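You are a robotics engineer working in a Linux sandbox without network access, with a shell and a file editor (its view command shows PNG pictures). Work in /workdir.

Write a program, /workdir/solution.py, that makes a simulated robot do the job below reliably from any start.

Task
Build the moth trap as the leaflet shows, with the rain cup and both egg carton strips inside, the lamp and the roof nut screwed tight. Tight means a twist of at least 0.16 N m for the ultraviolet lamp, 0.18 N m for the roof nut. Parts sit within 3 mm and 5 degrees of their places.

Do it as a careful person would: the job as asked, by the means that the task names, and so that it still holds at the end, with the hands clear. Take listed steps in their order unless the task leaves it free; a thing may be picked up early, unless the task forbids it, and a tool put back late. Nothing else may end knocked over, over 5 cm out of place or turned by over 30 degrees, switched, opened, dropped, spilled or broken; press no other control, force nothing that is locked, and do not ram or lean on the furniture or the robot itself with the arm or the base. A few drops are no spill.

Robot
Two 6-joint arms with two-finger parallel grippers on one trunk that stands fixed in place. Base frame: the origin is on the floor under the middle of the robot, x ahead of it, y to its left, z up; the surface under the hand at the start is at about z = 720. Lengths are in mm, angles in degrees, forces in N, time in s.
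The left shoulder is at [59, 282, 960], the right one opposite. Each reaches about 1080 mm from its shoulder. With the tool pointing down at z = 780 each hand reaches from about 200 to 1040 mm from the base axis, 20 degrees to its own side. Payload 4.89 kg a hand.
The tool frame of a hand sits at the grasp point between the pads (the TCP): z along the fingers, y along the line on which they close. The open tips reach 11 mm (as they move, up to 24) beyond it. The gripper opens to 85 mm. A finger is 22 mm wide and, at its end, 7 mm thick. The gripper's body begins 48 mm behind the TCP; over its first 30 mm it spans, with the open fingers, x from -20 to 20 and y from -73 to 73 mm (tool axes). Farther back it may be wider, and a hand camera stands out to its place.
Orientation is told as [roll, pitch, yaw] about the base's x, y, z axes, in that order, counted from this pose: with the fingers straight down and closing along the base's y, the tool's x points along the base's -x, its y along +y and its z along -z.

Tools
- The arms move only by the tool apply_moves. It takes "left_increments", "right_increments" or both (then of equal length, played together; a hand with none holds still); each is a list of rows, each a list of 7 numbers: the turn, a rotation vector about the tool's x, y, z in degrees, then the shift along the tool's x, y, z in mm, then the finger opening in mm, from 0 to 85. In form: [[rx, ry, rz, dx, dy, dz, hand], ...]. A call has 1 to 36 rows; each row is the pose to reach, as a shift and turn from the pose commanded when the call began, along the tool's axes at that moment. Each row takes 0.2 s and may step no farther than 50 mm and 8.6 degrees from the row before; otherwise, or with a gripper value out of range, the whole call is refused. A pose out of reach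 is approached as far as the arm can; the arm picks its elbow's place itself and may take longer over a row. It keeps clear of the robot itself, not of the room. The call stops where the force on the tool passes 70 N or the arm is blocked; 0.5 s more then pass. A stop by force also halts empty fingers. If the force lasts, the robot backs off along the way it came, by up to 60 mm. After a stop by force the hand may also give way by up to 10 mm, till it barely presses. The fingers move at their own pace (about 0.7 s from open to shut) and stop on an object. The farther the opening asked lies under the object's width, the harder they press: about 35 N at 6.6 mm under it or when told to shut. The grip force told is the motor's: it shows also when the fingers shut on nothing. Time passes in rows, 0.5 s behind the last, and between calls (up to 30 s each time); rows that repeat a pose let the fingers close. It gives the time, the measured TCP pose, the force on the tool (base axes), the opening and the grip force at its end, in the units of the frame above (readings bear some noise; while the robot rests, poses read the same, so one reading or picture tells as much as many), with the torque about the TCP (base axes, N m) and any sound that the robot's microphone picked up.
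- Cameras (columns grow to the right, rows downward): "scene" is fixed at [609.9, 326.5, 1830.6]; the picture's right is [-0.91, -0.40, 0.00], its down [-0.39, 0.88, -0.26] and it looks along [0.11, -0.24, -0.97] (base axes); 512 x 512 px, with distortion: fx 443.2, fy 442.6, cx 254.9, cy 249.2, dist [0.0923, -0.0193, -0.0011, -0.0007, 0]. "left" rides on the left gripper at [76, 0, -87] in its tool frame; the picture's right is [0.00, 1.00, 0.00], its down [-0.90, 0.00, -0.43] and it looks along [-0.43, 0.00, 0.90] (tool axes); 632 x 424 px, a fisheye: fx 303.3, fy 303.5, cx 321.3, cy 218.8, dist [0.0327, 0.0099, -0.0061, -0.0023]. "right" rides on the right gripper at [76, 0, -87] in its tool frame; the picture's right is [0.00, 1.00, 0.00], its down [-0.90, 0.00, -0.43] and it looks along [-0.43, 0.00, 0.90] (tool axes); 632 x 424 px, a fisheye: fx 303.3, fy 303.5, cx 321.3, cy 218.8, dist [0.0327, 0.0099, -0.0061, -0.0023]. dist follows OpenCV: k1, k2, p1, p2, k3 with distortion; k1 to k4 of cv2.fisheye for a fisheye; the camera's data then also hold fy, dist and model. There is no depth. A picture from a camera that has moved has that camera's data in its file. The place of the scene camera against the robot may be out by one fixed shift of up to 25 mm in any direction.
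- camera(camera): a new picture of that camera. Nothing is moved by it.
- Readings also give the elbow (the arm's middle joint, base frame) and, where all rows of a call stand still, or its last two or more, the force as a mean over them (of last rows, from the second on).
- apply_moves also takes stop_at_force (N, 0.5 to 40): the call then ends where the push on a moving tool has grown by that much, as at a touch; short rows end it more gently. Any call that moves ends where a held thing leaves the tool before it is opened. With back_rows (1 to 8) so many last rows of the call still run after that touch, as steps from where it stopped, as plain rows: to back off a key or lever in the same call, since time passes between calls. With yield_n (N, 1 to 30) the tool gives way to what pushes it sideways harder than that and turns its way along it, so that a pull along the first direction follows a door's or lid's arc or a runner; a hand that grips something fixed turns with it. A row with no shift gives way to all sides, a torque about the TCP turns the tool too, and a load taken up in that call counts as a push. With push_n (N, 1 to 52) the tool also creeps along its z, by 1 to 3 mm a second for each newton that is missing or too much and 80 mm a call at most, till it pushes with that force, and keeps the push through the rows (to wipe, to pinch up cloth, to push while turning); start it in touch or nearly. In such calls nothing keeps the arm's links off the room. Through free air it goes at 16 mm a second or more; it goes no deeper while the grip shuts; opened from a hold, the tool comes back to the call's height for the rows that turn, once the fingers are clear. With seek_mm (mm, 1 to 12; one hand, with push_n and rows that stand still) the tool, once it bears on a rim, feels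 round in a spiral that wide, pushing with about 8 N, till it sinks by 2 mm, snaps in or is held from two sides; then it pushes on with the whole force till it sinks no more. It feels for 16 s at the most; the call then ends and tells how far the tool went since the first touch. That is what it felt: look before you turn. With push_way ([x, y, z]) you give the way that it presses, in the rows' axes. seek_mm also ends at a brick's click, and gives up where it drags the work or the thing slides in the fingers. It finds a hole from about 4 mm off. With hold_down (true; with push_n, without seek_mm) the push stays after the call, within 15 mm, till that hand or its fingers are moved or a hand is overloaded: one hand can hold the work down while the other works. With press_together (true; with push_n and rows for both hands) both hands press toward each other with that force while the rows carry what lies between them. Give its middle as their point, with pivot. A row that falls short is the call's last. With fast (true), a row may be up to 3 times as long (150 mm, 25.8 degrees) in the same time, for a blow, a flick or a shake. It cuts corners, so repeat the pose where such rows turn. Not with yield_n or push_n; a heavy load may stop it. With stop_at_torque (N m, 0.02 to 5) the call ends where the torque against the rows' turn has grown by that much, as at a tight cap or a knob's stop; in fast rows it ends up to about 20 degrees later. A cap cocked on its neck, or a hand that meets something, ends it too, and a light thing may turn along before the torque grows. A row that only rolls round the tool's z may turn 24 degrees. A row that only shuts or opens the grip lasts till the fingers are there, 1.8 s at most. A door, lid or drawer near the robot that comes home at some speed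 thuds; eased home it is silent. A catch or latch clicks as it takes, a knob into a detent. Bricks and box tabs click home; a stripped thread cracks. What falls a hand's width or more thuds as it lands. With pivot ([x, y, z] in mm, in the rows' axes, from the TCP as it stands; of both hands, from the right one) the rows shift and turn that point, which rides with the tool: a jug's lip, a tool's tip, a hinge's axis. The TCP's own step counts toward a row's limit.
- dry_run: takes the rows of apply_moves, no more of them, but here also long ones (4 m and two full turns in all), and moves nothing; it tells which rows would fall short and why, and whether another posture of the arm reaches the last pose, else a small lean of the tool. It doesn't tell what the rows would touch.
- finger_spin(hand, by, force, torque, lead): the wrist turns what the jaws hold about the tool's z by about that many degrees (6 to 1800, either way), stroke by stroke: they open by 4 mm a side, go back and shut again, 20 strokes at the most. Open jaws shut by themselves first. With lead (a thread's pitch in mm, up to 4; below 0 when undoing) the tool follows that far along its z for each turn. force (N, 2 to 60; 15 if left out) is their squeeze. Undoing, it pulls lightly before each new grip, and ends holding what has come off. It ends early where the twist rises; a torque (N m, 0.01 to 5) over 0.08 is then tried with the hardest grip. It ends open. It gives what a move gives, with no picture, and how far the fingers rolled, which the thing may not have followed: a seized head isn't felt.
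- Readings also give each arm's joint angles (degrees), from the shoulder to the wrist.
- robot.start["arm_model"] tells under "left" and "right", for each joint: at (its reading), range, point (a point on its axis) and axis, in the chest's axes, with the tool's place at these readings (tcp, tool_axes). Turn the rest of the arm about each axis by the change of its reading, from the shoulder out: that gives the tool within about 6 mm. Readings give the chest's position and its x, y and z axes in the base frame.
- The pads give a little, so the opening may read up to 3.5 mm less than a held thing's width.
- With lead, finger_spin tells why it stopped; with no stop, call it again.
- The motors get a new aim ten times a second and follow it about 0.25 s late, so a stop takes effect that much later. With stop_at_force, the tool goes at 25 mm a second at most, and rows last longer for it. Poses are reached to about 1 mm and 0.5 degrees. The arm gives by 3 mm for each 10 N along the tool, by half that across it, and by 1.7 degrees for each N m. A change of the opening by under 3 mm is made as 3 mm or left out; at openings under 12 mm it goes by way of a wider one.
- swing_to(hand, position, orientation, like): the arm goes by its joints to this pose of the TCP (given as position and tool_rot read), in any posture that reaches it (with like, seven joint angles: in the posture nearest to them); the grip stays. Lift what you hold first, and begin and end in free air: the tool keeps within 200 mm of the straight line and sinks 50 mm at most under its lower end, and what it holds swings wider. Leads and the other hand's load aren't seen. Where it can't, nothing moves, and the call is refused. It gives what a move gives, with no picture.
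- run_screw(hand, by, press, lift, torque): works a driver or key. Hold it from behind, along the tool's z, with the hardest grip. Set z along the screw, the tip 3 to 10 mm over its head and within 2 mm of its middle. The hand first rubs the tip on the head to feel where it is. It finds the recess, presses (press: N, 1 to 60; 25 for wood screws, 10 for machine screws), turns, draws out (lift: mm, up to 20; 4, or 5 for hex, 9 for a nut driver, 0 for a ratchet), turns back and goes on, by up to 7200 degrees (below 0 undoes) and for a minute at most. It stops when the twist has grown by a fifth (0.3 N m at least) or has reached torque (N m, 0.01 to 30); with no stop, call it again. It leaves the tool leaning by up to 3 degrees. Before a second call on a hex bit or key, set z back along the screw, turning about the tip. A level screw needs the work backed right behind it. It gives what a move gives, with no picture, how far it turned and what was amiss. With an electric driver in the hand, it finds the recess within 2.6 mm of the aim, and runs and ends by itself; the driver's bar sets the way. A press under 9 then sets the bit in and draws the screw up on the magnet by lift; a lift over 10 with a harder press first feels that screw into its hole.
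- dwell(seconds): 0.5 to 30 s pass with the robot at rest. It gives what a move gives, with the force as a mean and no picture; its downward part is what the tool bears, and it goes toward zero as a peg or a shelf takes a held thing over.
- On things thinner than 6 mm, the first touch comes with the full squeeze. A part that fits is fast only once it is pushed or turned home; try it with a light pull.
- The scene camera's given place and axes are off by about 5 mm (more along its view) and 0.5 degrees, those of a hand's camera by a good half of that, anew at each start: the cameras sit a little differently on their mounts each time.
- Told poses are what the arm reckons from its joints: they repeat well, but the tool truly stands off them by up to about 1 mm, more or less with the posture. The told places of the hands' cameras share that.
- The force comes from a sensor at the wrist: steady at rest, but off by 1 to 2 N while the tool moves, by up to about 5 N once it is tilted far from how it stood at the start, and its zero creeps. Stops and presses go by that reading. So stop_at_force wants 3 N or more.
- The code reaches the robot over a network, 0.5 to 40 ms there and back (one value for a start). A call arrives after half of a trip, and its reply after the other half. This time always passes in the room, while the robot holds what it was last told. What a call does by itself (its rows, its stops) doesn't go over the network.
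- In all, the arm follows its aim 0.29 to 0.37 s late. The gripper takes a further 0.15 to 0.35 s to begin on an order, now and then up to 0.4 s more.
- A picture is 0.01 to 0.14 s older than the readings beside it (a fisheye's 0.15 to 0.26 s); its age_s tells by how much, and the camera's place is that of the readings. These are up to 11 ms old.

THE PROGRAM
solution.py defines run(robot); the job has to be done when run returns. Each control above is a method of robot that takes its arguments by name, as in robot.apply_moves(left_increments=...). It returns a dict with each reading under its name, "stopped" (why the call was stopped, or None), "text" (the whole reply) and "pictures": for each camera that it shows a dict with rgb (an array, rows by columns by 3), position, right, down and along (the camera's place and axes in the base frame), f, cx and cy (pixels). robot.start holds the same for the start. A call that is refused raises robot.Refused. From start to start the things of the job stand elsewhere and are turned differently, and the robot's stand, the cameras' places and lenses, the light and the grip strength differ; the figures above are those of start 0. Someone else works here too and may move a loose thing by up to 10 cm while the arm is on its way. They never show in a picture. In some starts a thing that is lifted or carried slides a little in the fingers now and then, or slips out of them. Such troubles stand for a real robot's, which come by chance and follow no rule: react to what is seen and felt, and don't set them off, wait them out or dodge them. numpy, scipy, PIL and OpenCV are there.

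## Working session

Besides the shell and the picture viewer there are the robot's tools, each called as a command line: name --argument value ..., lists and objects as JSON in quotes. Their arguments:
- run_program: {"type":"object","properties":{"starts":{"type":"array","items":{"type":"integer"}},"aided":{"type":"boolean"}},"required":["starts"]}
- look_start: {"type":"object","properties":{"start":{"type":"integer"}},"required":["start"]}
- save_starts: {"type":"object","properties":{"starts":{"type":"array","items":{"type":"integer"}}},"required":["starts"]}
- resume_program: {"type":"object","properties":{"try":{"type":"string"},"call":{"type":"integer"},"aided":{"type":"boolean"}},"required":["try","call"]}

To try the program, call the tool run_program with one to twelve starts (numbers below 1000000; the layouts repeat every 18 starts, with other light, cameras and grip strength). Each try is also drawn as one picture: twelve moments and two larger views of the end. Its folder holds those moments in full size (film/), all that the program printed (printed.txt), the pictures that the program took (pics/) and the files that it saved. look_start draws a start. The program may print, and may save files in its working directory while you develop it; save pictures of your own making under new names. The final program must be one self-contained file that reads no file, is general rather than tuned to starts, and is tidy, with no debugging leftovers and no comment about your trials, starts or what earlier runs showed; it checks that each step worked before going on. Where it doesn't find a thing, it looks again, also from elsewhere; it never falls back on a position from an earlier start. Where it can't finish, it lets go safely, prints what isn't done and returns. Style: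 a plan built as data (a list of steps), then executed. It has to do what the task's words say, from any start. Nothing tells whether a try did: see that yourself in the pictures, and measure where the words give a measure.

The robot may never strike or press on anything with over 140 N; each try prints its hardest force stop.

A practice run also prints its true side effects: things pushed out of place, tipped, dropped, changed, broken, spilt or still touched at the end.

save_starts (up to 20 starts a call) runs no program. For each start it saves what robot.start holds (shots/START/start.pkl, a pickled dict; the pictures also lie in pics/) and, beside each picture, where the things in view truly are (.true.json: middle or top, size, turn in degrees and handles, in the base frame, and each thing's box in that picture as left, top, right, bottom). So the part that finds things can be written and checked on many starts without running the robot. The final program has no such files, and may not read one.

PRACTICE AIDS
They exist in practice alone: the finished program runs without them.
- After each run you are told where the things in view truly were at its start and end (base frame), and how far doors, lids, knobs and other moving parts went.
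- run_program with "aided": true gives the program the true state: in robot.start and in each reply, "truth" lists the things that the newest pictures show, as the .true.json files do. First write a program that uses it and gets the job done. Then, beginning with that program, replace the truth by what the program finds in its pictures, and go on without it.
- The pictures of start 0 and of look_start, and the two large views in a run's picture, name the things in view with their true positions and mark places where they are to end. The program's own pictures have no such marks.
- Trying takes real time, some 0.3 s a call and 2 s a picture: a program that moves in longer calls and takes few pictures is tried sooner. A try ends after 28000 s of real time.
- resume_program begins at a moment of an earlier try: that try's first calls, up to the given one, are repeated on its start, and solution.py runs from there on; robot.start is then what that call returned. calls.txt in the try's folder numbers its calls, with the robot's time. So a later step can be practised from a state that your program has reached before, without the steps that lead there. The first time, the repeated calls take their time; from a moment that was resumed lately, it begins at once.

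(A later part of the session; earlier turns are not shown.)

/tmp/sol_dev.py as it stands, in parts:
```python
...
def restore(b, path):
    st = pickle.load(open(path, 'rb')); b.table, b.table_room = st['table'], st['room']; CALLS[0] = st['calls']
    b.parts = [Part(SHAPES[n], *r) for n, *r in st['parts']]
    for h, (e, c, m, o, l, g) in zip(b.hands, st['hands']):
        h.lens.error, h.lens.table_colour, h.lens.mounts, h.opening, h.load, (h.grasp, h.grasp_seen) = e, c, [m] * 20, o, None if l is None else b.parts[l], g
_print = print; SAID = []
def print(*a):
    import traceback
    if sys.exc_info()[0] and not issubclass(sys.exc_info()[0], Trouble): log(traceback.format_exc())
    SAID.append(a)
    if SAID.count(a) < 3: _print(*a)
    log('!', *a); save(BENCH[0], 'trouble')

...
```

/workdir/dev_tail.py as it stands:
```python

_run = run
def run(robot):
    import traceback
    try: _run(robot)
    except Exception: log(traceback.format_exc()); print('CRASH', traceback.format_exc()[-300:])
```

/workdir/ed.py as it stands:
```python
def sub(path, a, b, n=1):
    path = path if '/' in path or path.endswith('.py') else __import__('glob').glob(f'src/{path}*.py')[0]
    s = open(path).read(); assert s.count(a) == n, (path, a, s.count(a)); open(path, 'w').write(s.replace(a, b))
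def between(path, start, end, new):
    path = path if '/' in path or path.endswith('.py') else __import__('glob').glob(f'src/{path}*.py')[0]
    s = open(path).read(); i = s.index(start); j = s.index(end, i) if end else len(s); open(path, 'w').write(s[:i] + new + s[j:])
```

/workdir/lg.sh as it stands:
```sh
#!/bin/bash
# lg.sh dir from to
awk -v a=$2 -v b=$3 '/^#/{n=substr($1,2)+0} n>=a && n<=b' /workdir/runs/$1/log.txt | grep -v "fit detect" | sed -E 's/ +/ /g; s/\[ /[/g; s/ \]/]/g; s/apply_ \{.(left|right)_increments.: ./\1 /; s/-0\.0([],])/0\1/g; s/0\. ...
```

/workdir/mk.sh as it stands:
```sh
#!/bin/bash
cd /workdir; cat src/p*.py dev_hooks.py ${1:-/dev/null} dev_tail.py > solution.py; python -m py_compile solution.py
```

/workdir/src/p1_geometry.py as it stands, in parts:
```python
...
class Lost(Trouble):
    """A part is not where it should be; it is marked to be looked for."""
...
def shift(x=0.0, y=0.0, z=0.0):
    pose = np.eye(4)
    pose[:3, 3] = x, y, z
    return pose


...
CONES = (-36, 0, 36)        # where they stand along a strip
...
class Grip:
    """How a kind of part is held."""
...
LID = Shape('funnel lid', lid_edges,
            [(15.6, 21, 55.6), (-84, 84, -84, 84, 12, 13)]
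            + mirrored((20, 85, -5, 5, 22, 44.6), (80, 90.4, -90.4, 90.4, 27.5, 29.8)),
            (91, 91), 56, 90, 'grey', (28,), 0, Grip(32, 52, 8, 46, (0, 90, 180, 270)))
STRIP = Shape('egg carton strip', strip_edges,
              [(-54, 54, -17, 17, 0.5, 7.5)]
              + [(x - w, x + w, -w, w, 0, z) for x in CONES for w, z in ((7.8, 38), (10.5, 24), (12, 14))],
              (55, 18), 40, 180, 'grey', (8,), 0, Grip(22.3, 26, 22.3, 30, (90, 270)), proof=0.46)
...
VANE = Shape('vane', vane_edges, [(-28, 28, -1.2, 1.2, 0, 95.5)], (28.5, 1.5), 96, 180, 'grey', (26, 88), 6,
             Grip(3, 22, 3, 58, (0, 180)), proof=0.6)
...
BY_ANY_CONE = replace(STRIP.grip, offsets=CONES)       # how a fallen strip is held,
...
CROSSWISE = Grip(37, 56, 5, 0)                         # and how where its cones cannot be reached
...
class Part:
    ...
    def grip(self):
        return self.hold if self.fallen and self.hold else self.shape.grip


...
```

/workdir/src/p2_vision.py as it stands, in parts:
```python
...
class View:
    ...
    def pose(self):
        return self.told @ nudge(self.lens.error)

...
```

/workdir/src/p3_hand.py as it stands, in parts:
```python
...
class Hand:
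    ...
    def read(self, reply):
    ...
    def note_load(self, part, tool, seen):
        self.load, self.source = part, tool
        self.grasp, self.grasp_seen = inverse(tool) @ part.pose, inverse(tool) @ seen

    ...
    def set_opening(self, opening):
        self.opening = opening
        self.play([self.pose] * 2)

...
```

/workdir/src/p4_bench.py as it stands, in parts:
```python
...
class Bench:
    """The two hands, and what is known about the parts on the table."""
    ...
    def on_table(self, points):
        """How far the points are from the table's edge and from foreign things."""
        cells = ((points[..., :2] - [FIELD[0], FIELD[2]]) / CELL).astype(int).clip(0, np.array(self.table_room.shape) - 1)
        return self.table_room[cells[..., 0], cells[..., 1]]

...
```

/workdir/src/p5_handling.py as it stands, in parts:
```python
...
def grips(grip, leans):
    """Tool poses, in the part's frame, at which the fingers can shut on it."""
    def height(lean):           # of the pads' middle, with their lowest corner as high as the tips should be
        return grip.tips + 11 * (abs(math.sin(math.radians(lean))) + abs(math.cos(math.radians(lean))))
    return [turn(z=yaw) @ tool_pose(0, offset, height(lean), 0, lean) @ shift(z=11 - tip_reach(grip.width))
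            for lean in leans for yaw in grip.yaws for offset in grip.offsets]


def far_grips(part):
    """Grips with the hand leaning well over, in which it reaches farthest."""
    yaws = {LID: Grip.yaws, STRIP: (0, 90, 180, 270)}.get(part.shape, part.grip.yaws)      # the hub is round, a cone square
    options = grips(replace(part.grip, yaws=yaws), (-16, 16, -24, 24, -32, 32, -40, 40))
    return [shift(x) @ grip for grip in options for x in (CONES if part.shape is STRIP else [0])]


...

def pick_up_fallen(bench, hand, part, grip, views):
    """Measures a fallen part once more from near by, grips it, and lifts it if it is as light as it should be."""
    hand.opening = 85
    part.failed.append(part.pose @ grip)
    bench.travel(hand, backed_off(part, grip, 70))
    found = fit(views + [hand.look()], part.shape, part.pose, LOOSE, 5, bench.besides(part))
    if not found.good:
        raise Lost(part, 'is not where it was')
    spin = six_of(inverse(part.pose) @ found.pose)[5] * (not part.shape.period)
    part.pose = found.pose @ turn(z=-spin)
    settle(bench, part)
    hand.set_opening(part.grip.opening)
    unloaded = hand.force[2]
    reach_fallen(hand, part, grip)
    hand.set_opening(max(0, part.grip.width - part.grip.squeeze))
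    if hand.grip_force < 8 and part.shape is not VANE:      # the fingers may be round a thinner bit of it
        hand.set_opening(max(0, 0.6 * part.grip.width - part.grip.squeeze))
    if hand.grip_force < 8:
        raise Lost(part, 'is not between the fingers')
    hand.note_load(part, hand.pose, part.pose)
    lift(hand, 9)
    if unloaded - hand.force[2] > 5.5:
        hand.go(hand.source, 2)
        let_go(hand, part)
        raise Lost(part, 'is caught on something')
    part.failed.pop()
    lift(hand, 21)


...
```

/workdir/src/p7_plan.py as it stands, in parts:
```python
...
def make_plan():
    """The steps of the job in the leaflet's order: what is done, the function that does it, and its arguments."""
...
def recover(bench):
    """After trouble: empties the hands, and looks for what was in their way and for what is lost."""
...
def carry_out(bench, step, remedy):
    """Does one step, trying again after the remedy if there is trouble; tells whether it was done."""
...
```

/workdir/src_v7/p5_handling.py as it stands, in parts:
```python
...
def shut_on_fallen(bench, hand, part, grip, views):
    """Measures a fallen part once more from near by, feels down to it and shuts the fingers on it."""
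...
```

resume_program --try "062_start16" --call 90 --aided true

```text
start 16: the program ran to its end; ended at 339 s after 98 calls; force stops 0; side effects: trap carton broken; trap carton broken; picture: runs/063_start16/film.png
truly, at the start (base frame, mm): moth trap tub middle [909.0, 115.0, 757.0], turned -31.0 degrees; egg carton strip middle [655.0, 46.0, 740.0], turned -161.0 degrees; egg carton strip middle [686.0, -259.0, 740.0], turned 88.0 degrees; rain cup middle [706.0, -360.0, 737.0], turned -4.0 degrees; funnel lid middle [899.0, 423.0, 748.0], turned -14.0 degrees; vane middle [663.0, 356.0, 774.0], turned -89.0 degrees; vane middle [664.0, 314.0, 774.0], turned -89.0 degrees; vane middle [665.0, 272.0, 774.0], turned -89.0 degrees; vane middle [666.0, 230.0, 774.0], turned -89.0 degrees; rain roof middle [862.0, -125.0, 730.0], turned -87.0 degrees; ultraviolet lamp middle [667.0, 178.0, 793.0], turned -89.0 degrees; roof nut middle [868.0, -283.0, 728.0], turned -158.0 degrees; vane rack middle [665.0, 266.0, 732.0], turned -89.0 degrees
truly, at the end (base frame, mm): moth trap tub middle [759.0, 49.0, 757.0], turned -61.0 degrees; egg carton strip middle [653.0, -132.0, 740.0], turned -149.0 degrees; egg carton strip middle [752.0, -251.0, 740.0], turned 82.0 degrees; rain cup middle [759.0, 49.0, 741.0], turned 29.0 degrees; funnel lid middle [899.0, 423.0, 748.0], turned -14.0 degrees; vane middle [663.0, 356.0, 774.0], turned -89.0 degrees; vane middle [664.0, 314.0, 774.0], turned -89.0 degrees; vane middle [665.0, 272.0, 774.0], turned -89.0 degrees; vane middle [666.0, 230.0, 774.0], turned -89.0 degrees; rain roof middle [862.0, -125.0, 730.0], turned -87.0 degrees; ultraviolet lamp middle [667.0, 178.0, 793.0], turned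 -89.0 degrees; roof nut middle [868.0, -283.0, 728.0], turned -158.0 degrees; vane rack middle [665.0, 266.0, 732.0], turned -89.0 degrees
yaw 90 lean 0 x 0 open 32 dx 0 [(0, 21.6, 41.9, '')]
yaw 90 lean 16 x 36 open 26 dx 0 [(0, 21.6, 41.8, '')]
yaw 90 lean 0 x 0 open 26 dx 12 [(0, 22.0, 41.5, '')]
yaw 90 lean 0 x 0 open 26 dx 18 [(0, 21.6, 42.4, '')]
yaw 0 lean 0 x 0 open 26 dx 0 [(19, 21.6, 7.1, ''), (16, 21.2, 18.0, ''), (13, 20.4, 24.7, ''), (0, 18.8, 36.4, 'CRACK')]
yaw 0 lean -16 x -36 open 26 dx 0 [(17, 21.2, 12.1, ''), (14, 21.2, 27.0, ''), (11, 20.0, 37.1, ''), (0, 20.0, 36.7, '')]
yaw 0 lean 16 x -36 open 26 dx 0 [(16, 16.0, 0.1, '')]
yaw 0 lean -16 x -36 open 26 dx 0 [(15, 15.2, 0.1, '')]
yaw 0 lean -16 x 0 open 26 dx 0 [(0, 19.2, 41.6, 'CRACK')]
```

```bash
cd /workdir; grep -n "class Part" -A42 src/p1*.py; grep -n "^!" runs/062_start4/log.txt | cut -c1-160; n=$(grep -n "inject" runs/062_start4/log.txt | head -1 | cut -d: -f1); sed -n "$((n-9)),${n}p" runs/062_start4/log.txt | sed -E 's/ +/ /g' | cut -c1-220
```

```text
356:class Part:
357-    shape: Shape
358-    pose: np.ndarray
359-    fitted: bool = False        # it sits in its place in the trap
360-    lost: bool = False          # it has to be looked for
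361-    fallen: bool = False        # it does not stand upright on the table or in its rack
362-    origin: np.ndarray = None   # where it last stood
363-    hold: Optional[Grip] = None                     # how it is held while fallen, if not in the usual way
364-    failed: list = field(default_factory=list)      # tool poses at which it was not got hold of
365-
366-    @property
367-    def top(self):
368-        return self.pose[2, 3] + self.shape.height
369-
370-    @property
371-    def bottom(self):
372-        return carried(self.pose, corners(self.shape.solids))[:, 2].min() - 0.4
373-
374-    @property
375-    def middle(self):
376-        return (self.pose @ shift(z=self.shape.height / 2))[:3, 3]
377-
378-    @property
379-    def grip(self):
380-        return self.hold if self.fallen and self.hold else self.shape.grip
381-
382-
383-def level_distance(half, points):
384-    """How far points lie outside a rectangle or circle about the origin; below 0 inside."""
385-    if len(half) == 1:
386-        return np.hypot(points[..., 0], points[..., 1]) - half[0]
387-    beyond = np.abs(points[..., :2]) - half
388-    return np.linalg.norm(np.maximum(beyond, 0), axis=-1) + np.minimum(beyond.max(-1), 0)
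389-
390-
391-def lattice(*spans, spacing):
392-    axes = [np.linspace(low, high, 1 + math.ceil((high - low) / spacing)) for low, high in spans]
393-    return np.stack(np.meshgrid(*axes, indexing='ij'), -1).reshape(-1, len(spans))
394-
395-
396-def corners(solids):
397-    """Points whose hull is that of the solids."""
398-    return np.vstack([lattice(*np.reshape(solid, (3, 2)), spacing=999) if len(solid) == 6 else
125:! FAR egg carton strip [1057.57 -262.    719.72]
126:! truth [('strip', [638.0, 21.0, 740.0], 120.0, 0), ('strip', [1058.0, -262.0, 759.0], -170.0, 0)]
127:! far egg carton strip [1058. -262.] 9
146:! inject the egg carton strip slipped out of the fingers
158:! locate egg carton strip True  [639.5  18.7 739.8] tilt 0 9s
159:! truth [('strip', [638.0, 20.0, 740.0], 120.0, 0), ('strip', [1058.0, -262.0, 740.0], -170.0, 0)]
 fit refine1 strip s0.68/102 at [638. 20.9 720.3] yaw 119.9 d[-0. 0.1 0.6 -0. 0. 0.3]
 fit refine2 strip s0.78/239 at [637.9 20.9 720.2] yaw 119.8 d[-0. 0.1 0.5 -0. 0. 0.2]
#118 t233 apply_ {'left_increments': '2r [-0.4, 0.2, -0.3, -0.2, -0.7, -0.2, 26.0]'} -> p[651.6 -13.8 808.5] rot[ 0.5 -24.2 29.7] F[ 0.3 -1.1 0.1] T[0.15 0.04 0.04] gap26.4 gf0.0 
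#119 t236 apply_ {'left_increments': '12r [0.5, 0.2, -0.1, 13.0, 0.6, 29.2, 26.0]', 'stop_at_force': 6} -> p[651.8 -13.3 776.6] rot[ 0. -23.7 29.9] F[ 0.5 -1.7 0.2] T[0.25 0.07 0.09] gap26.4 gf0.1 
#120 t237 apply_ {'left_increments': '2r [0.0, 0.0, 0.0, 0.0, 0.0, 0.0, 0.0]'} -> p[651.8 -13.3 776.6] rot[ 0. -23.7 29.9] F[ 0.3 -1.7 0.1] T[0.24 0.04 0.09] gap21.6 gf40.0 
#121 look 121l
 fit shut_o1 strip s0.71/91 at [638.2 20.4 720.3] yaw 119.9 d[-0. -0. 0.1 -0. -0. -0. ]
#122 t239 apply_ {'left_increments': '5r [0.0, 0.0, 0.0, -8.0, 0.0, -18.3, 0.0]', 'stop_at_force': 40} -> p[651.8 -13.2 796.2] rot[ 0. -23.7 29.9] F[ 1. -1.2 0.1] T[0.17 0.12 0.05] gap21.6 gf39.2 
#123 t240 apply_ {'left_increments': '4r [0.0, 0.0, 0.0, -29.3, 0.0, -66.7, 0.0]'} -> p[651. -12.7 868.7] rot[ -0.2 -23.7 29.9] F[ 0.4 -0.6 -0.4] T[0.12 0.03 0.01] gap0.0 gf29.6 stopped in row 4 (left hand): the held thi
! inject the egg carton strip slipped out of the fingers
```

```bash
cd /workdir; python - <<'E'
from ed import sub
sub('p5', '''    yaws = {LID: Grip.yaws, STRIP: (0, 90, 180, 270)}.get(part.shape, part.grip.yaws)      # the hub is round, a cone square
    options = grips(replace(part.grip, yaws=yaws), (-16, 16, -24, 24, -32, 32, -40, 40))
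    return [shift(x) @ grip for grip in options for x in (CONES if part.shape is STRIP else [0])]
''', '''    hold = {LID: replace(LID.grip, yaws=Grip.yaws), STRIP: BY_ANY_CONE}.get(part.shape, part.grip)      # the lid's hub is round
    return grips(hold, (-16, 16, -24, 24, -32, 32, -40, 40))
''')
sub('p5', '''    hand.set_opening(max(0, part.grip.width - part.grip.squeeze))
    if hand.grip_force < 8 and part.shape is not VANE:      # the fingers may be round a thinner bit of it
        hand.set_opening(max(0, 0.6 * part.grip.width - part.grip.squeeze))
    if hand.grip_force < 8:
        raise Lost(part, 'is not between the fingers')
    hand.note_load(part, hand.pose, part.pose)
''', '''    shut_on_fallen(hand, part)
''')
sub('p5', '''def pick_up_fallen(bench, hand, part, grip, views):
''', '''def shut_on_fallen(hand, part):
    """Shuts the fingers until they press; they may be round a thinner bit of the part than was meant."""
    hold = part.grip
    openings = [max(0, share * hold.width - hold.squeeze) for share in ((1,) if part.shape is VANE else (1, 0.6))]
    for opening in np.arange(45, 14, -3.5) if hold is CROSSWISE else openings:      # from the side a strip is easily crushed
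        hand.set_opening(opening)
        if hand.grip_force >= 8:
            hand.note_load(part, hand.pose, part.pose)
            return
    raise Lost(part, 'is not between the fingers')


def pick_up_fallen(bench, hand, part, grip, views):
''')
E
grep -n "BY_ANY_CONE\|CROSSWISE" src/*.py | cut -c1-190; grep -n "crack\|pick_u4" runs/054_start8[01]/log.txt runs/058_start100/log.txt | head; grep -n "! choose 56" runs/05[4-8]*/log.txt | cut -c1-170 | head -20
```

```text
src/p1_geometry.py:346:BY_ANY_CONE = replace(STRIP.grip, offsets=CONES)       # how a fallen strip is held,
src/p1_geometry.py:348:CROSSWISE = Grip(37, 56, 5, 0)                         # and how where its cones cannot be reached
src/p5_handling.py:19:    hold = {LID: replace(LID.grip, yaws=Grip.yaws), STRIP: BY_ANY_CONE}.get(part.shape, part.grip)      # the lid's hub is round
src/p5_handling.py:287:    axis = part.pose[:3, 2] * (part.grip is BY_ANY_CONE)
src/p5_handling.py:306:    way = upwards(part, tool, height) + part.pose[:3, 2] * [13, 13, 0] * (part.grip is BY_ANY_CONE and height > 0)
src/p5_handling.py:388:    stages = ((30, 5, 6), (2 if part.grip is BY_ANY_CONE else 10, 3, 5), (-3 * (part.shape is VANE), 0.7, 4))
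src/p5_handling.py:402:    for opening in np.arange(45, 14, -3.5) if hold is CROSSWISE else openings:      # from the side a strip is easily crushed
src/p5_handling.py:478:    ways = (({VANE: BY_ITS_EDGES, STRIP: BY_ANY_CONE}, grips_as_it_lies, (resting_place, lying_place, open_place)),
src/p5_handling.py:479:            ({STRIP: CROSSWISE}, grips_anyhow, (open_place,)),
runs/054_start80/log.txt:128:     fit pick_u4 strip s0.77/489 at [703.   17.6 749.8] yaw 163.5 d[-0.1 -0.8 -0.3 -0.9  0.1  0.1]
runs/054_start81/log.txt:126:     fit pick_u4 strip s0.77/517 at [762.8 -18.5 732.8] yaw -57.5 d[-0.4  0.2  0.4  0.2  0.8  0.2]
runs/054_start81/log.txt:228:     fit pick_u4 strip s0.76/382 at [735.3  55.6 774.1] yaw -48.6 d[-0.1  0.1  0.1  0.  -0.2 -0. ]
runs/058_start100/log.txt:124:     fit pick_u4 strip s0.77/375 at [695.5  58.4 772.6] yaw 6.2 d[-0.   0.2 -0.   0.5 -0.1 -0. ]
runs/054_start80/log.txt:123:! choose 56 4 36 0s ('left', 'lean', 29, 29, 'to', array([700., 607., 740.]), 76)
runs/054_start81/log.txt:223:! choose 56 110 36 0s ('left', 'lean', 3, 3, 'to', array([ 645., -143.,  768.]), 59)
runs/058_start100/log.txt:120:! choose 56 141 36 0s ('left', 'lean', 4, 4, 'to', array([701., 564., 768.]), 64)
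```

```bash
cd /workdir; grep -n "=====\|^!" runs/058_start100/log.txt | head -14 | cut -c1-170; grep -n "=====\|^!" runs/054_start80/log.txt | head -14 | cut -c1-170
```

```text
83:===== rain cup state 71
100:! lay egg carton strip 1 in its fence: the egg carton strip slipped out of the fingers
101:===== trouble state 84
112:===== locate state 94
114:! locate egg carton strip True fallen [713.4  60.4 781.3] tilt 64 14s
115:! truth [('strip', [713.0, 61.0, 781.0], 6.0, 64), ('strip', [775.0, -390.0, 740.0], -2.0, 0)]
116:===== locate state 94
118:! locate tub True  [775.3  20.3 756.3] tilt 0 2s
119:! truth [('tub', [776.0, 20.0, 757.0], -172.0, 0)]
120:! choose 56 141 36 0s ('left', 'lean', 4, 4, 'to', array([701., 564., 768.]), 64)
147:===== locate state 119
149:! locate egg carton strip True  [674. 544. 739.] tilt 0 7s
150:! truth [('strip', [674.0, 545.0, 740.0], 37.0, 0), ('strip', [775.0, -390.0, 740.0], -2.0, 0)]
172:! slid 3.6
82:===== rain cup state 70
101:! DROP
103:! lay egg carton strip 1 in its fence: the egg carton strip slipped out of the fingers
104:===== trouble state 86
115:===== locate state 96
117:! locate egg carton strip True fallen [706.9  36.8 744.2] tilt 104 18s
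118:! truth [('strip', [661.0, -71.0, 740.0], -2.0, 0), ('strip', [707.0, 35.0, 745.0], 168.0, 107)]
119:===== locate state 96
121:! locate tub True  [730.4  81.  756.9] tilt 0 2s
122:! truth [('tub', [731.0, 80.0, 757.0], -11.0, 0)]
123:! choose 56 4 36 0s ('left', 'lean', 29, 29, 'to', array([700., 607., 740.]), 76)
124:! pick cross 29 foot [15. 67. 29.] axis [-0.01 -0.97 -0.24]
150:===== locate state 120
152:! locate egg carton strip True  [846.9 816.6 739.9] tilt 0 20s
```

```bash
cd /workdir; cat > body_cross.py <<'E'

def run(robot):
    b = Bench(robot)
    path = '/workdir/runs/058_start100/state_84.pkl' if abs(b.hands[0].pose[0, 3] - XA) < 1 else '/workdir/runs/054_start80/state_86.pkl'
    restore(b, path)
    recover(b)
    for step in make_plan()[4:6]:
        if not carry_out(b, step, recover):
            print('FAILED', step[0]); break
    carry_out(b, ('clear', withdraw), unload)
E
xa=$(grep "^#84 " runs/058_start100/log.txt | sed -E 's/.*-> p\[ *([0-9.]+).*/\1/'); grep "^#84 " runs/058_start100/log.txt | cut -c1-60; grep "^#86 " runs/054_start80/log.txt | cut -c1-200; sed -i "s/XA/$xa/" body_cross.py; cat body_cross.py | sed -n 4p; ./mk.sh body_cross.py
```

```text
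#84 t169 apply_ {'right_increments': '12r [-0.0, 0.1, -80.2,
#86 t171 apply_ {'right_increments': '2r [0.0, 0.0, 0.0, 0.0, 0.0, 0.0, 27.6]'} -> p[708.3  39.2 831.9] rot[ 0.  35.6 79.3] F[-1.6 -0.3  0.4] T[ 0.11 -0.25  0.16] gap28.0 gf0.1 
    path = '/workdir/runs/058_start100/state_84.pkl' if abs(b.hands[0].pose[0, 3] - 732.2) < 1 else '/workdir/runs/054_start80/state_86.pkl'
```

resume_program --try "058_start100" --call 84 --aided true

```text
start 100: the program ran to its end; ended at 1362 s after 395 calls; force stops 0; side effects: none; picture: runs/064_start100/film.png
truly, at the start (base frame, mm): moth trap tub middle [817.0, 62.0, 757.0], turned -157.0 degrees; egg carton strip middle [635.0, 35.0, 740.0], turned -72.0 degrees; egg carton strip middle [775.0, -390.0, 740.0], turned -2.0 degrees; rain cup middle [642.0, -282.0, 737.0], turned 83.0 degrees; funnel lid middle [969.0, 347.0, 748.0], turned 131.0 degrees; vane middle [700.0, 420.0, 774.0], turned -108.0 degrees; vane middle [687.0, 380.0, 774.0], turned -108.0 degrees; vane middle [674.0, 340.0, 774.0], turned -108.0 degrees; vane middle [661.0, 300.0, 774.0], turned -108.0 degrees; rain roof middle [810.0, -180.0, 730.0], turned -90.0 degrees; ultraviolet lamp middle [645.0, 250.0, 793.0], turned -108.0 degrees; roof nut middle [663.0, -175.0, 728.0], turned -57.0 degrees; vane rack middle [672.0, 334.0, 732.0], turned -108.0 degrees
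truly, at the end (base frame, mm): moth trap tub middle [776.0, 20.0, 757.0], turned -172.0 degrees; egg carton strip middle [713.0, 61.0, 781.0], turned 6.0 degrees; egg carton strip middle [684.0, -177.0, 740.0], turned 83.0 degrees; rain cup middle [775.0, 20.0, 741.0], turned 90.0 degrees; funnel lid middle [969.0, 347.0, 748.0], turned 131.0 degrees; vane middle [700.0, 420.0, 774.0], turned -108.0 degrees; vane middle [687.0, 380.0, 774.0], turned -108.0 degrees; vane middle [674.0, 340.0, 774.0], turned -108.0 degrees; vane middle [661.0, 300.0, 774.0], turned -108.0 degrees; rain roof middle [810.0, -180.0, 730.0], turned -90.0 degrees; ultraviolet lamp middle [645.0, 250.0, 793.0], turned -108.0 degrees; roof nut middle [653.0, -174.0, 728.0], turned -62.0 degrees; vane rack middle [672.0, 334.0, 732.0], turned -108.0 degrees
lay egg carton strip 1 in its fence: the egg carton strip does not keep still
lay egg carton strip 1 in its fence: the egg carton strip does not keep still
lay egg carton strip 1 in its fence: the egg carton strip slipped out of the fingers
lay egg carton strip 1 in its fence: the egg carton strip is not where it was
lay egg carton strip 1 in its fence: the egg carton strip is not where it was
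lay egg carton strip 1 in its fence: the egg carton strip was not found again
FAILED lay egg carton strip 1 in its fence
```

resume_program --try "054_start80" --call 86 --aided true

```text
start 80: the program ran to its end; ended at 966 s after 225 calls; force stops 0; side effects: none; picture: runs/065_start80/film.png
truly, at the start (base frame, mm): moth trap tub middle [759.0, 114.0, 757.0], turned -11.0 degrees; egg carton strip middle [661.0, -71.0, 740.0], turned -2.0 degrees; egg carton strip middle [706.0, -293.0, 740.0], turned 104.0 degrees; rain cup middle [680.0, -133.0, 737.0], turned 72.0 degrees; funnel lid middle [859.0, 449.0, 748.0], turned 179.0 degrees; vane middle [658.0, 446.0, 774.0], turned -99.0 degrees; vane middle [651.0, 405.0, 774.0], turned -99.0 degrees; vane middle [644.0, 363.0, 774.0], turned -99.0 degrees; vane middle [637.0, 322.0, 774.0], turned -99.0 degrees; rain roof middle [960.0, -156.0, 730.0], turned -3.0 degrees; ultraviolet lamp middle [629.0, 271.0, 793.0], turned -99.0 degrees; roof nut middle [892.0, -301.0, 728.0], turned -93.0 degrees; vane rack middle [643.0, 357.0, 732.0], turned -99.0 degrees
truly, at the end (base frame, mm): moth trap tub middle [731.0, 80.0, 757.0], turned -11.0 degrees; egg carton strip middle [661.0, -71.0, 740.0], turned -2.0 degrees; egg carton strip middle [688.0, 618.0, 734.0], turned -129.0 degrees; rain cup middle [731.0, 80.0, 741.0], turned 90.0 degrees; funnel lid middle [859.0, 449.0, 748.0], turned 179.0 degrees; vane middle [658.0, 446.0, 774.0], turned -99.0 degrees; vane middle [651.0, 405.0, 774.0], turned -99.0 degrees; vane middle [644.0, 363.0, 774.0], turned -99.0 degrees; vane middle [637.0, 322.0, 774.0], turned -99.0 degrees; rain roof middle [960.0, -156.0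, 730.0], turned -3.0 degrees; ultraviolet lamp middle [629.0, 271.0, 793.0], turned -99.0 degrees; roof nut middle [892.0, -301.0, 728.0], turned -93.0 degrees; vane rack middle [643.0, 357.0, 732.0], turned -99.0 degrees
lay egg carton strip 1 in its fence: the egg carton strip is not where it was
lay egg carton strip 1 in its fence: the egg carton strip is not where it was
FAILED lay egg carton strip 1 in its fence
```

```bash
cd /workdir; head -3 runs/064_start100/log.txt | cut -c1-120; echo; grep -n "^!" runs/065_start80/log.txt | cut -c1-170 | head -40; ./lg.sh 065_start80 97 112 200
```

```text
#87 t170 apply_ {'right_increments': '2r [0.0, 0.0, 0.0, 0.0, 0.0, 0.0, 10.0]'} -> p[732.2  80.6 868.3] rot[ 0.2  0.1 78
#88 t172 apply_ {'right_increments': '5r [0.0, 0.0, 0.0, 0.3, 0.5, -151.7, 10.0]'} -> p[ 732.1   80.7 1020.5] rot[ 0.2  
#89 t176 apply_ {'right_increments': '16r [0.1, -0.2, 78.5, 619.3, 131.3, 2.0, 10.0]'} -> p[ 479.1 -499.9 1019.5] rot[0.

13:! locate egg carton strip True fallen [707.   36.7 744.4] tilt 104 17s
14:! truth [('strip', [661.0, -71.0, 740.0], -2.0, 0), ('strip', [707.0, 35.0, 745.0], 168.0, 107)]
17:! locate tub True  [730.5  80.8 756.9] tilt 0 3s
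18:! truth [('tub', [731.0, 80.0, 757.0], -11.0, 0)]
19:! choose 56 4 36 0s ('left', 'lean', 29, 29, 'to', array([700., 607., 740.]), 76)
49:! locate egg carton strip True  [847.1 816.9 739.9] tilt 0 17s
50:! truth [('strip', [661.0, -71.0, 740.0], -2.0, 0), ('strip', [688.0, 618.0, 734.0], -129.0, 107)]
54:! lay egg carton strip 1 in its fence: the egg carton strip is not where it was
65:! locate egg carton strip True fallen [944.8 891.1 849.3] tilt 106 14s
66:! truth [('strip', [661.0, -71.0, 740.0], -2.0, 0), ('strip', [688.0, 618.0, 734.0], -129.0, 107)]
75:! locate egg carton strip False fallen [944.8 891.1 849.3] tilt 106 18s
76:! truth [('strip', [661.0, -71.0, 740.0], -2.0, 0), ('strip', [688.0, 618.0, 734.0], -129.0, 107)]
85:! locate egg carton strip True  [846.8 816.8 739.9] tilt 0 15s
86:! truth [('strip', [661.0, -71.0, 740.0], -2.0, 0), ('strip', [688.0, 618.0, 734.0], -129.0, 107)]
90:! lay egg carton strip 1 in its fence: the egg carton strip is not where it was
101:! locate egg carton strip False fallen [846.8 816.8 739.9] tilt 0 17s
102:! truth [('strip', [661.0, -71.0, 740.0], -2.0, 0), ('strip', [688.0, 618.0, 734.0], -129.0, 107)]
111:! locate egg carton strip True fallen [686.2 618.8 733.9] tilt 109 14s
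112:! truth [('strip', [661.0, -71.0, 740.0], -2.0, 0), ('strip', [688.0, 618.0, 734.0], -129.0, 107)]
121:! locate egg carton strip True  [851.4 816.6 739.9] tilt 0 16s
122:! truth [('strip', [661.0, -71.0, 740.0], -2.0, 0), ('strip', [688.0, 618.0, 734.0], -129.0, 107)]
133:! lay egg carton strip 1 in its fence: the egg carton strip is not where it was
144:! locate egg carton strip False fallen [850.3 817.6 739.9] tilt 0 16s
145:! truth [('strip', [661.0, -71.0, 740.0], -2.0, 0), ('strip', [688.0, 618.0, 734.0], -129.0, 107)]
154:! locate egg carton strip True  [850.2 817.1 739.9] tilt 0 15s
155:! truth [('strip', [661.0, -71.0, 740.0], -2.0, 0), ('strip', [688.0, 618.0, 734.0], -129.0, 107)]
159:! lay egg carton strip 1 in its fence: the egg carton strip is not where it was
170:! locate egg carton strip False fallen [850.2 817.1 739.9] tilt 0 17s
171:! truth [('strip', [661.0, -71.0, 740.0], -2.0, 0), ('strip', [688.0, 618.0, 734.0], -129.0, 107)]
180:! locate egg carton strip True fallen [687.  618.9 734.4] tilt 105 15s
181:! truth [('strip', [661.0, -71.0, 740.0], -2.0, 0), ('strip', [688.0, 618.0, 734.0], -129.0, 107)]
190:! locate egg carton strip True fallen [880.  815.8 740.3] tilt 80 16s
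191:! truth [('strip', [661.0, -71.0, 740.0], -2.0, 0), ('strip', [688.0, 618.0, 734.0], -129.0, 107)]
200:! locate egg carton strip True  [857.9 816.8 739.9] tilt 0 16s
201:! truth [('strip', [661.0, -71.0, 740.0], -2.0, 0), ('strip', [688.0, 618.0, 734.0], -129.0, 107)]
205:! lay egg carton strip 1 in its fence: the egg carton strip is not where it was
216:! locate egg carton strip False fallen [857.9 816.8 739.9] tilt 0 16s
217:! truth [('strip', [661.0, -71.0, 740.0], -2.0, 0), ('strip', [688.0, 618.0, 734.0], -129.0, 107)]
226:! locate egg carton strip True  [856.2 817.  739.9] tilt 0 15s
227:! truth [('strip', [661.0, -71.0, 740.0], -2.0, 0), ('strip', [688.0, 618.0, 734.0], -129.0, 107)]
#97 t219 left 16r [23.8,-21.4,-86.6,53.9,-35.6,0.3,85.0]'} -> p[678.2 78.9 959.6] rot[-28.9 1.5 -11.1] F[1.9 -1.4 0.1] T[0.19 0.24 -0.13] gap85.1 gf0.0 
#98 t225 left 16r [-0.1,0.1,0.2,-4.2,68.4,124.3,85.0]','stop_at_force': 12} -> p[678.8 78.4 817.7] rot[-28.9 1.5 -11.7] F[1.2 -1.9 1.1] T[0.3 0.15 -0.07] gap85.1 gf0.1 
#99 look 099l
 fit pick_u4 strip s0.78/493 at [703.2 17.5 750.] yaw 163.6 d[-0.1 -0.7 -0.3 -0.9 0.2 -0.2]
#100 t227 left 2r [0,0,0,0,0,0,56.0]'} -> p[678.8 78.4 817.7] rot[-28.9 1.5 -11.7] F[1.2 -2. 1.1] T[0.32 0.14 -0.07] gap56.3 gf0.1 
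#101 t229 left 8r [0.9,-0.3,-0.1,-0.9,0.2,34.2,56.0]','stop_at_force': 6} -> p[676.1 63. 787.] rot[-29.7 1.3 -11.4] F[0.9 -1.7 1.8] T[0.35 0.11 -0.05] gap56.3 gf0.0 
#102 t232 left 7r [0.1,0.1,0.1,-0.1,-1.0,17.1,56.0]','stop_at_force': 5} -> p[673.3 53.8 772.9] rot[-29.6 1.3 -11.4] F[-0.1 -1. 2.1] T[0.27 -0.02 0.03] gap56.3 gf0.0 
#103 t235 left 14r [0.2,0.1,0.1,-0.9,0.3,8.8,56.0]','stop_at_force': 4} -> p[673.4 49.1 765.7] rot[-29.6 1.3 -11.4] F[2. -1.2 1.3] T[0.24 0.25 -0.12] gap56.3 gf0.0 
#104 t237 left 2r [0,0,0,0,0,0,45.0]'} -> p[673.4 49.2 765.6] rot[-30.1 1.2 -11.4] F[1.4 -1.5 1.2] T[0.27 0.18 -0.09] gap45.1 gf0.0 
#105 t238 left 2r [0,0,0,0,0,0,41.5]'} -> p[673.4 49.2 765.7] rot[-30.1 1.2 -11.4] F[1.1 -1.7 1.3] T[0.28 0.14 -0.06] gap43.2 gf6.3 
#106 t239 left 2r [0,0,0,0,0,0,38.0]'} -> p[673.4 49.2 765.8] rot[-30.2 1.2 -11.4] F[0.9 -2. 1.7] T[0.27 0.13 -0.06] gap42.9 gf20.6 
#107 t241 left 3r [0,0,0,0.2,-4.5,-7.8,38.0]','stop_at_force': 40} -> p[673.4 49.2 774.1] rot[-30.1 1.2 -11.4] F[0.8 -1.6 0.5] T[0.24 0.11 -0.06] gap42.9 gf20.1 
#108 t243 left 6r [0,0,0,0.4,-10.5,-18.2,38.0]','stop_at_force': 40} -> p[673.1 49.4 795.2] rot[-30.1 1.2 -11.4] F[0.9 -1.7 0.2] T[0.24 0.12 -0.06] gap42.9 gf20.0 
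#109 t245 left 9r [0,0,0,3.7,-88.4,-152.5,38.0]'} -> p[673.1 49. 971.2] rot[-30.1 1.2 -11.4] F[1.2 -2.1 -0.1] T[0.25 0.17 -0.09] gap42.9 gf20.3 
#110 t250 left 23r [0.6,-29.6,-52.3,123.5,463.3,-265.9,38.0]'} -> p[660. 597.4 974.1] rot[-29. 1.3 48.6] F[1.6 -3. 1.8] T[0.47 0.3 0.09] gap42.9 gf19.9 
#111 t259 left 21r [0.3,0,-0.2,-2.6,97.2,172.1,38.0]','stop_at_force': 12} -> p[658.6 596.6 776.5] rot[-29. 1.3 48.5] F[1.4 -2.7 2.5] T[0.46 0.31 0.11] gap42.4 gf19.9 
#112 look 112l
```

```bash
cd /workdir; cat body_strip.py; cat > body_cross.py <<'E'

def run(robot):
    b = Bench(robot)
    restore(b, '/workdir/runs/058_start100/state_84.pkl')
    recover(b)
    for step in make_plan()[4:6]:
        if not carry_out(b, step, recover):
            print('FAILED', step[0]); break
    carry_out(b, ('clear', withdraw), unload)
E
./mk.sh body_cross.py
```

```text
RNG, DUE, DONE = [], [None], set()
def rng(b):
    if not RNG: RNG.append(np.random.default_rng(int(abs(b.hands[0].lens.error).sum() * 1e5)))
    return RNG[0]
_ldo = Bench.look_down_on
def ldo(self, hand, part, tool, aside=0.0):
    if hand.load and hand.load.shape is STRIP and len(DONE) < 3 and rng(self).random() < 0.8:
        DUE[0] = 1; DONE.add(CALLS[0])
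    return _ldo(self, hand, part, tool, aside)
Bench.look_down_on = ldo
_play = Hand.play
def play(self, poses, **options):
    if DUE[0] is None or not self.load or options or len(poses) < 5: return _play(self, poses, **options)
    DUE[0] = None; k = int(len(poses) * RNG[0].uniform(0.3, 1.05))
    poses = (poses + [poses[-1]] * 5)[:min(36, k + 4)]
    rows = [[*map(float, s[3:]), *map(float, s[:3]), float(self.opening)] for s in (six_of(inverse(self.pose) @ p) for p in poses)]
    for r in rows[k:]: r[6] = min(85., self.gap + 9)
    log('! DROP', self.load.shape.name, (poses[min(k + 2, len(poses) - 1)] @ self.grasp)[:3, 3].round())
    return self.call('apply_moves', **{self.side + '_increments': rows})
Hand.play = play

def run(robot):
    b = Bench(robot)
    for step in make_plan()[:6]:
        if not carry_out(b, step, recover):
            print('FAILED', step[0]); break
    carry_out(b, ('clear', withdraw), unload)
```

resume_program --try "058_start100" --call 84 --aided true

```text
start 100: the program ran to its end; ended at 535 s after 141 calls; force stops 0; side effects: none; picture: runs/066_start100/film.png
truly, at the start (base frame, mm): moth trap tub middle [817.0, 62.0, 757.0], turned -157.0 degrees; egg carton strip middle [635.0, 35.0, 740.0], turned -72.0 degrees; egg carton strip middle [775.0, -390.0, 740.0], turned -2.0 degrees; rain cup middle [642.0, -282.0, 737.0], turned 83.0 degrees; funnel lid middle [969.0, 347.0, 748.0], turned 131.0 degrees; vane middle [700.0, 420.0, 774.0], turned -108.0 degrees; vane middle [687.0, 380.0, 774.0], turned -108.0 degrees; vane middle [674.0, 340.0, 774.0], turned -108.0 degrees; vane middle [661.0, 300.0, 774.0], turned -108.0 degrees; rain roof middle [810.0, -180.0, 730.0], turned -90.0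 degrees; ultraviolet lamp middle [645.0, 250.0, 793.0], turned -108.0 degrees; roof nut middle [663.0, -175.0, 728.0], turned -57.0 degrees; vane rack middle [672.0, 334.0, 732.0], turned -108.0 degrees
truly, at the end (base frame, mm): moth trap tub middle [774.0, 19.0, 757.0], turned -171.0 degrees; egg carton strip middle [766.0, 67.0, 744.0], turned 9.0 degrees; egg carton strip middle [782.0, -30.0, 744.0], turned -172.0 degrees; rain cup middle [773.0, 19.0, 741.0], turned 90.0 degrees; funnel lid middle [969.0, 347.0, 748.0], turned 131.0 degrees; vane middle [700.0, 420.0, 774.0], turned -108.0 degrees; vane middle [687.0, 380.0, 774.0], turned -108.0 degrees; vane middle [674.0, 340.0, 774.0], turned -108.0 degrees; vane middle [661.0, 300.0, 774.0], turned -108.0 degrees; rain roof middle [810.0, -180.0, 730.0], turned -90.0 degrees; ultraviolet lamp middle [645.0, 250.0, 793.0], turned -108.0 degrees; roof nut middle [663.0, -175.0, 728.0], turned -57.0 degrees; vane rack middle [672.0, 334.0, 732.0], turned -108.0 degrees
```

```bash
cd /workdir; cp body_strip.py body_strip2.py; python - <<'E'
s=open('/workdir/body_strip2.py').read()
s=s.replace("    carry_out(b, ('clear'", "    _print('room at 847,817:', b.on_table(np.array([847., 817., 0])), b.on_table(np.array([857., 817., 0])), b.on_table(np.array([945., 891., 0])))\n    carry_out(b, ('clear'")
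open('/workdir/body_strip2.py','w').write(s)
E
./mk.sh body_strip2.py
```

```text
(no output)
```

run_program --starts '[80,81]' --aided true

```text
start 80: the program ran to its end; ended at 709 s after 291 calls; force stops 0; side effects: none; picture: runs/067_start80/film.png
truly, at the start (base frame, mm): moth trap tub middle [759.0, 114.0, 757.0], turned -11.0 degrees; egg carton strip middle [661.0, -71.0, 740.0], turned -2.0 degrees; egg carton strip middle [706.0, -293.0, 740.0], turned 104.0 degrees; rain cup middle [680.0, -133.0, 737.0], turned 72.0 degrees; funnel lid middle [859.0, 449.0, 748.0], turned 179.0 degrees; vane middle [658.0, 446.0, 774.0], turned -99.0 degrees; vane middle [651.0, 405.0, 774.0], turned -99.0 degrees; vane middle [644.0, 363.0, 774.0], turned -99.0 degrees; vane middle [637.0, 322.0, 774.0], turned -99.0 degrees; rain roof middle [960.0, -156.0, 730.0], turned -3.0 degrees; ultraviolet lamp middle [629.0, 271.0, 793.0], turned -99.0 degrees; roof nut middle [892.0, -301.0, 728.0], turned -93.0 degrees; vane rack middle [643.0, 357.0, 732.0], turned -99.0 degrees
truly, at the end (base frame, mm): moth trap tub middle [731.0, 79.0, 757.0], turned -11.0 degrees; egg carton strip middle [740.0, 129.0, 744.0], turned -11.0 degrees; egg carton strip middle [721.0, 30.0, 744.0], turned 169.0 degrees; rain cup middle [731.0, 80.0, 741.0], turned 91.0 degrees; funnel lid middle [859.0, 449.0, 748.0], turned 179.0 degrees; vane middle [658.0, 446.0, 774.0], turned -99.0 degrees; vane middle [651.0, 405.0, 774.0], turned -99.0 degrees; vane middle [644.0, 363.0, 774.0], turned -99.0 degrees; vane middle [637.0, 322.0, 774.0], turned -99.0 degrees; rain roof middle [960.0, -156.0, 730.0], turned -3.0 degrees; ultraviolet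 lamp middle [629.0, 271.0, 793.0], turned -99.0 degrees; roof nut middle [892.0, -301.0, 728.0], turned -93.0 degrees; vane rack middle [643.0, 357.0, 732.0], turned -99.0 degrees
lay egg carton strip 1 in its fence: the egg carton strip slipped out of the fingers
lay egg carton strip 1 in its fence: the egg carton strip slipped out of the fingers
room at 847,817: 0.0 0.0 0.0

start 81: the program ran to its end; ended at 2367 s after 953 calls; force stops 0; side effects: none; picture: runs/067_start81/film.png
truly, at the start (base frame, mm): moth trap tub middle [831.0, 65.0, 757.0], turned 136.0 degrees; egg carton strip middle [639.0, -136.0, 740.0], turned -153.0 degrees; egg carton strip middle [656.0, -331.0, 740.0], turned 99.0 degrees; rain cup middle [803.0, -356.0, 737.0], turned 40.0 degrees; funnel lid middle [887.0, 375.0, 748.0], turned 158.0 degrees; vane middle [675.0, 467.0, 774.0], turned -82.0 degrees; vane middle [681.0, 426.0, 774.0], turned -82.0 degrees; vane middle [686.0, 384.0, 774.0], turned -82.0 degrees; vane middle [692.0, 343.0, 774.0], turned -82.0 degrees; rain roof middle [851.0, -210.0, 730.0], turned -158.0 degrees; ultraviolet lamp middle [699.0, 291.0, 793.0], turned -82.0 degrees; roof nut middle [613.0, 40.0, 728.0], turned -71.0 degrees; vane rack middle [687.0, 378.0, 732.0], turned -82.0 degrees
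truly, at the end (base frame, mm): moth trap tub middle [792.0, 6.0, 757.0], turned 121.0 degrees; egg carton strip middle [746.0, 619.0, 740.0], turned -150.0 degrees; egg carton strip middle [656.0, -331.0, 740.0], turned 99.0 degrees; rain cup middle [791.0, 6.0, 741.0], turned 72.0 degrees; funnel lid middle [887.0, 375.0, 748.0], turned 158.0 degrees; vane middle [675.0, 467.0, 774.0], turned -82.0 degrees; vane middle [681.0, 426.0, 774.0], turned -82.0 degrees; vane middle [686.0, 384.0, 774.0], turned -82.0 degrees; vane middle [692.0, 343.0, 774.0], turned -82.0 degrees; rain roof middle [851.0, -210.0, 730.0], turned -158.0 degrees; ultraviolet lamp middle [699.0, 291.0, 793.0], turned -82.0 degrees; roof nut middle [613.0, 40.0, 728.0], turned -71.0 degrees; vane rack middle [687.0, 378.0, 732.0], turned -82.0 degrees
lay egg carton strip 1 in its fence: the egg carton strip slipped out of the fingers
lay egg carton strip 1 in its fence: the egg carton strip slipped out of the fingers
lay egg carton strip 1 in its fence: the egg carton strip does not stay upright
lay egg carton strip 1 in its fence: the egg carton strip does not stay upright
FAILED lay egg carton strip 1 in its fence
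room at 847,817: 0.0 0.0 0.0
```

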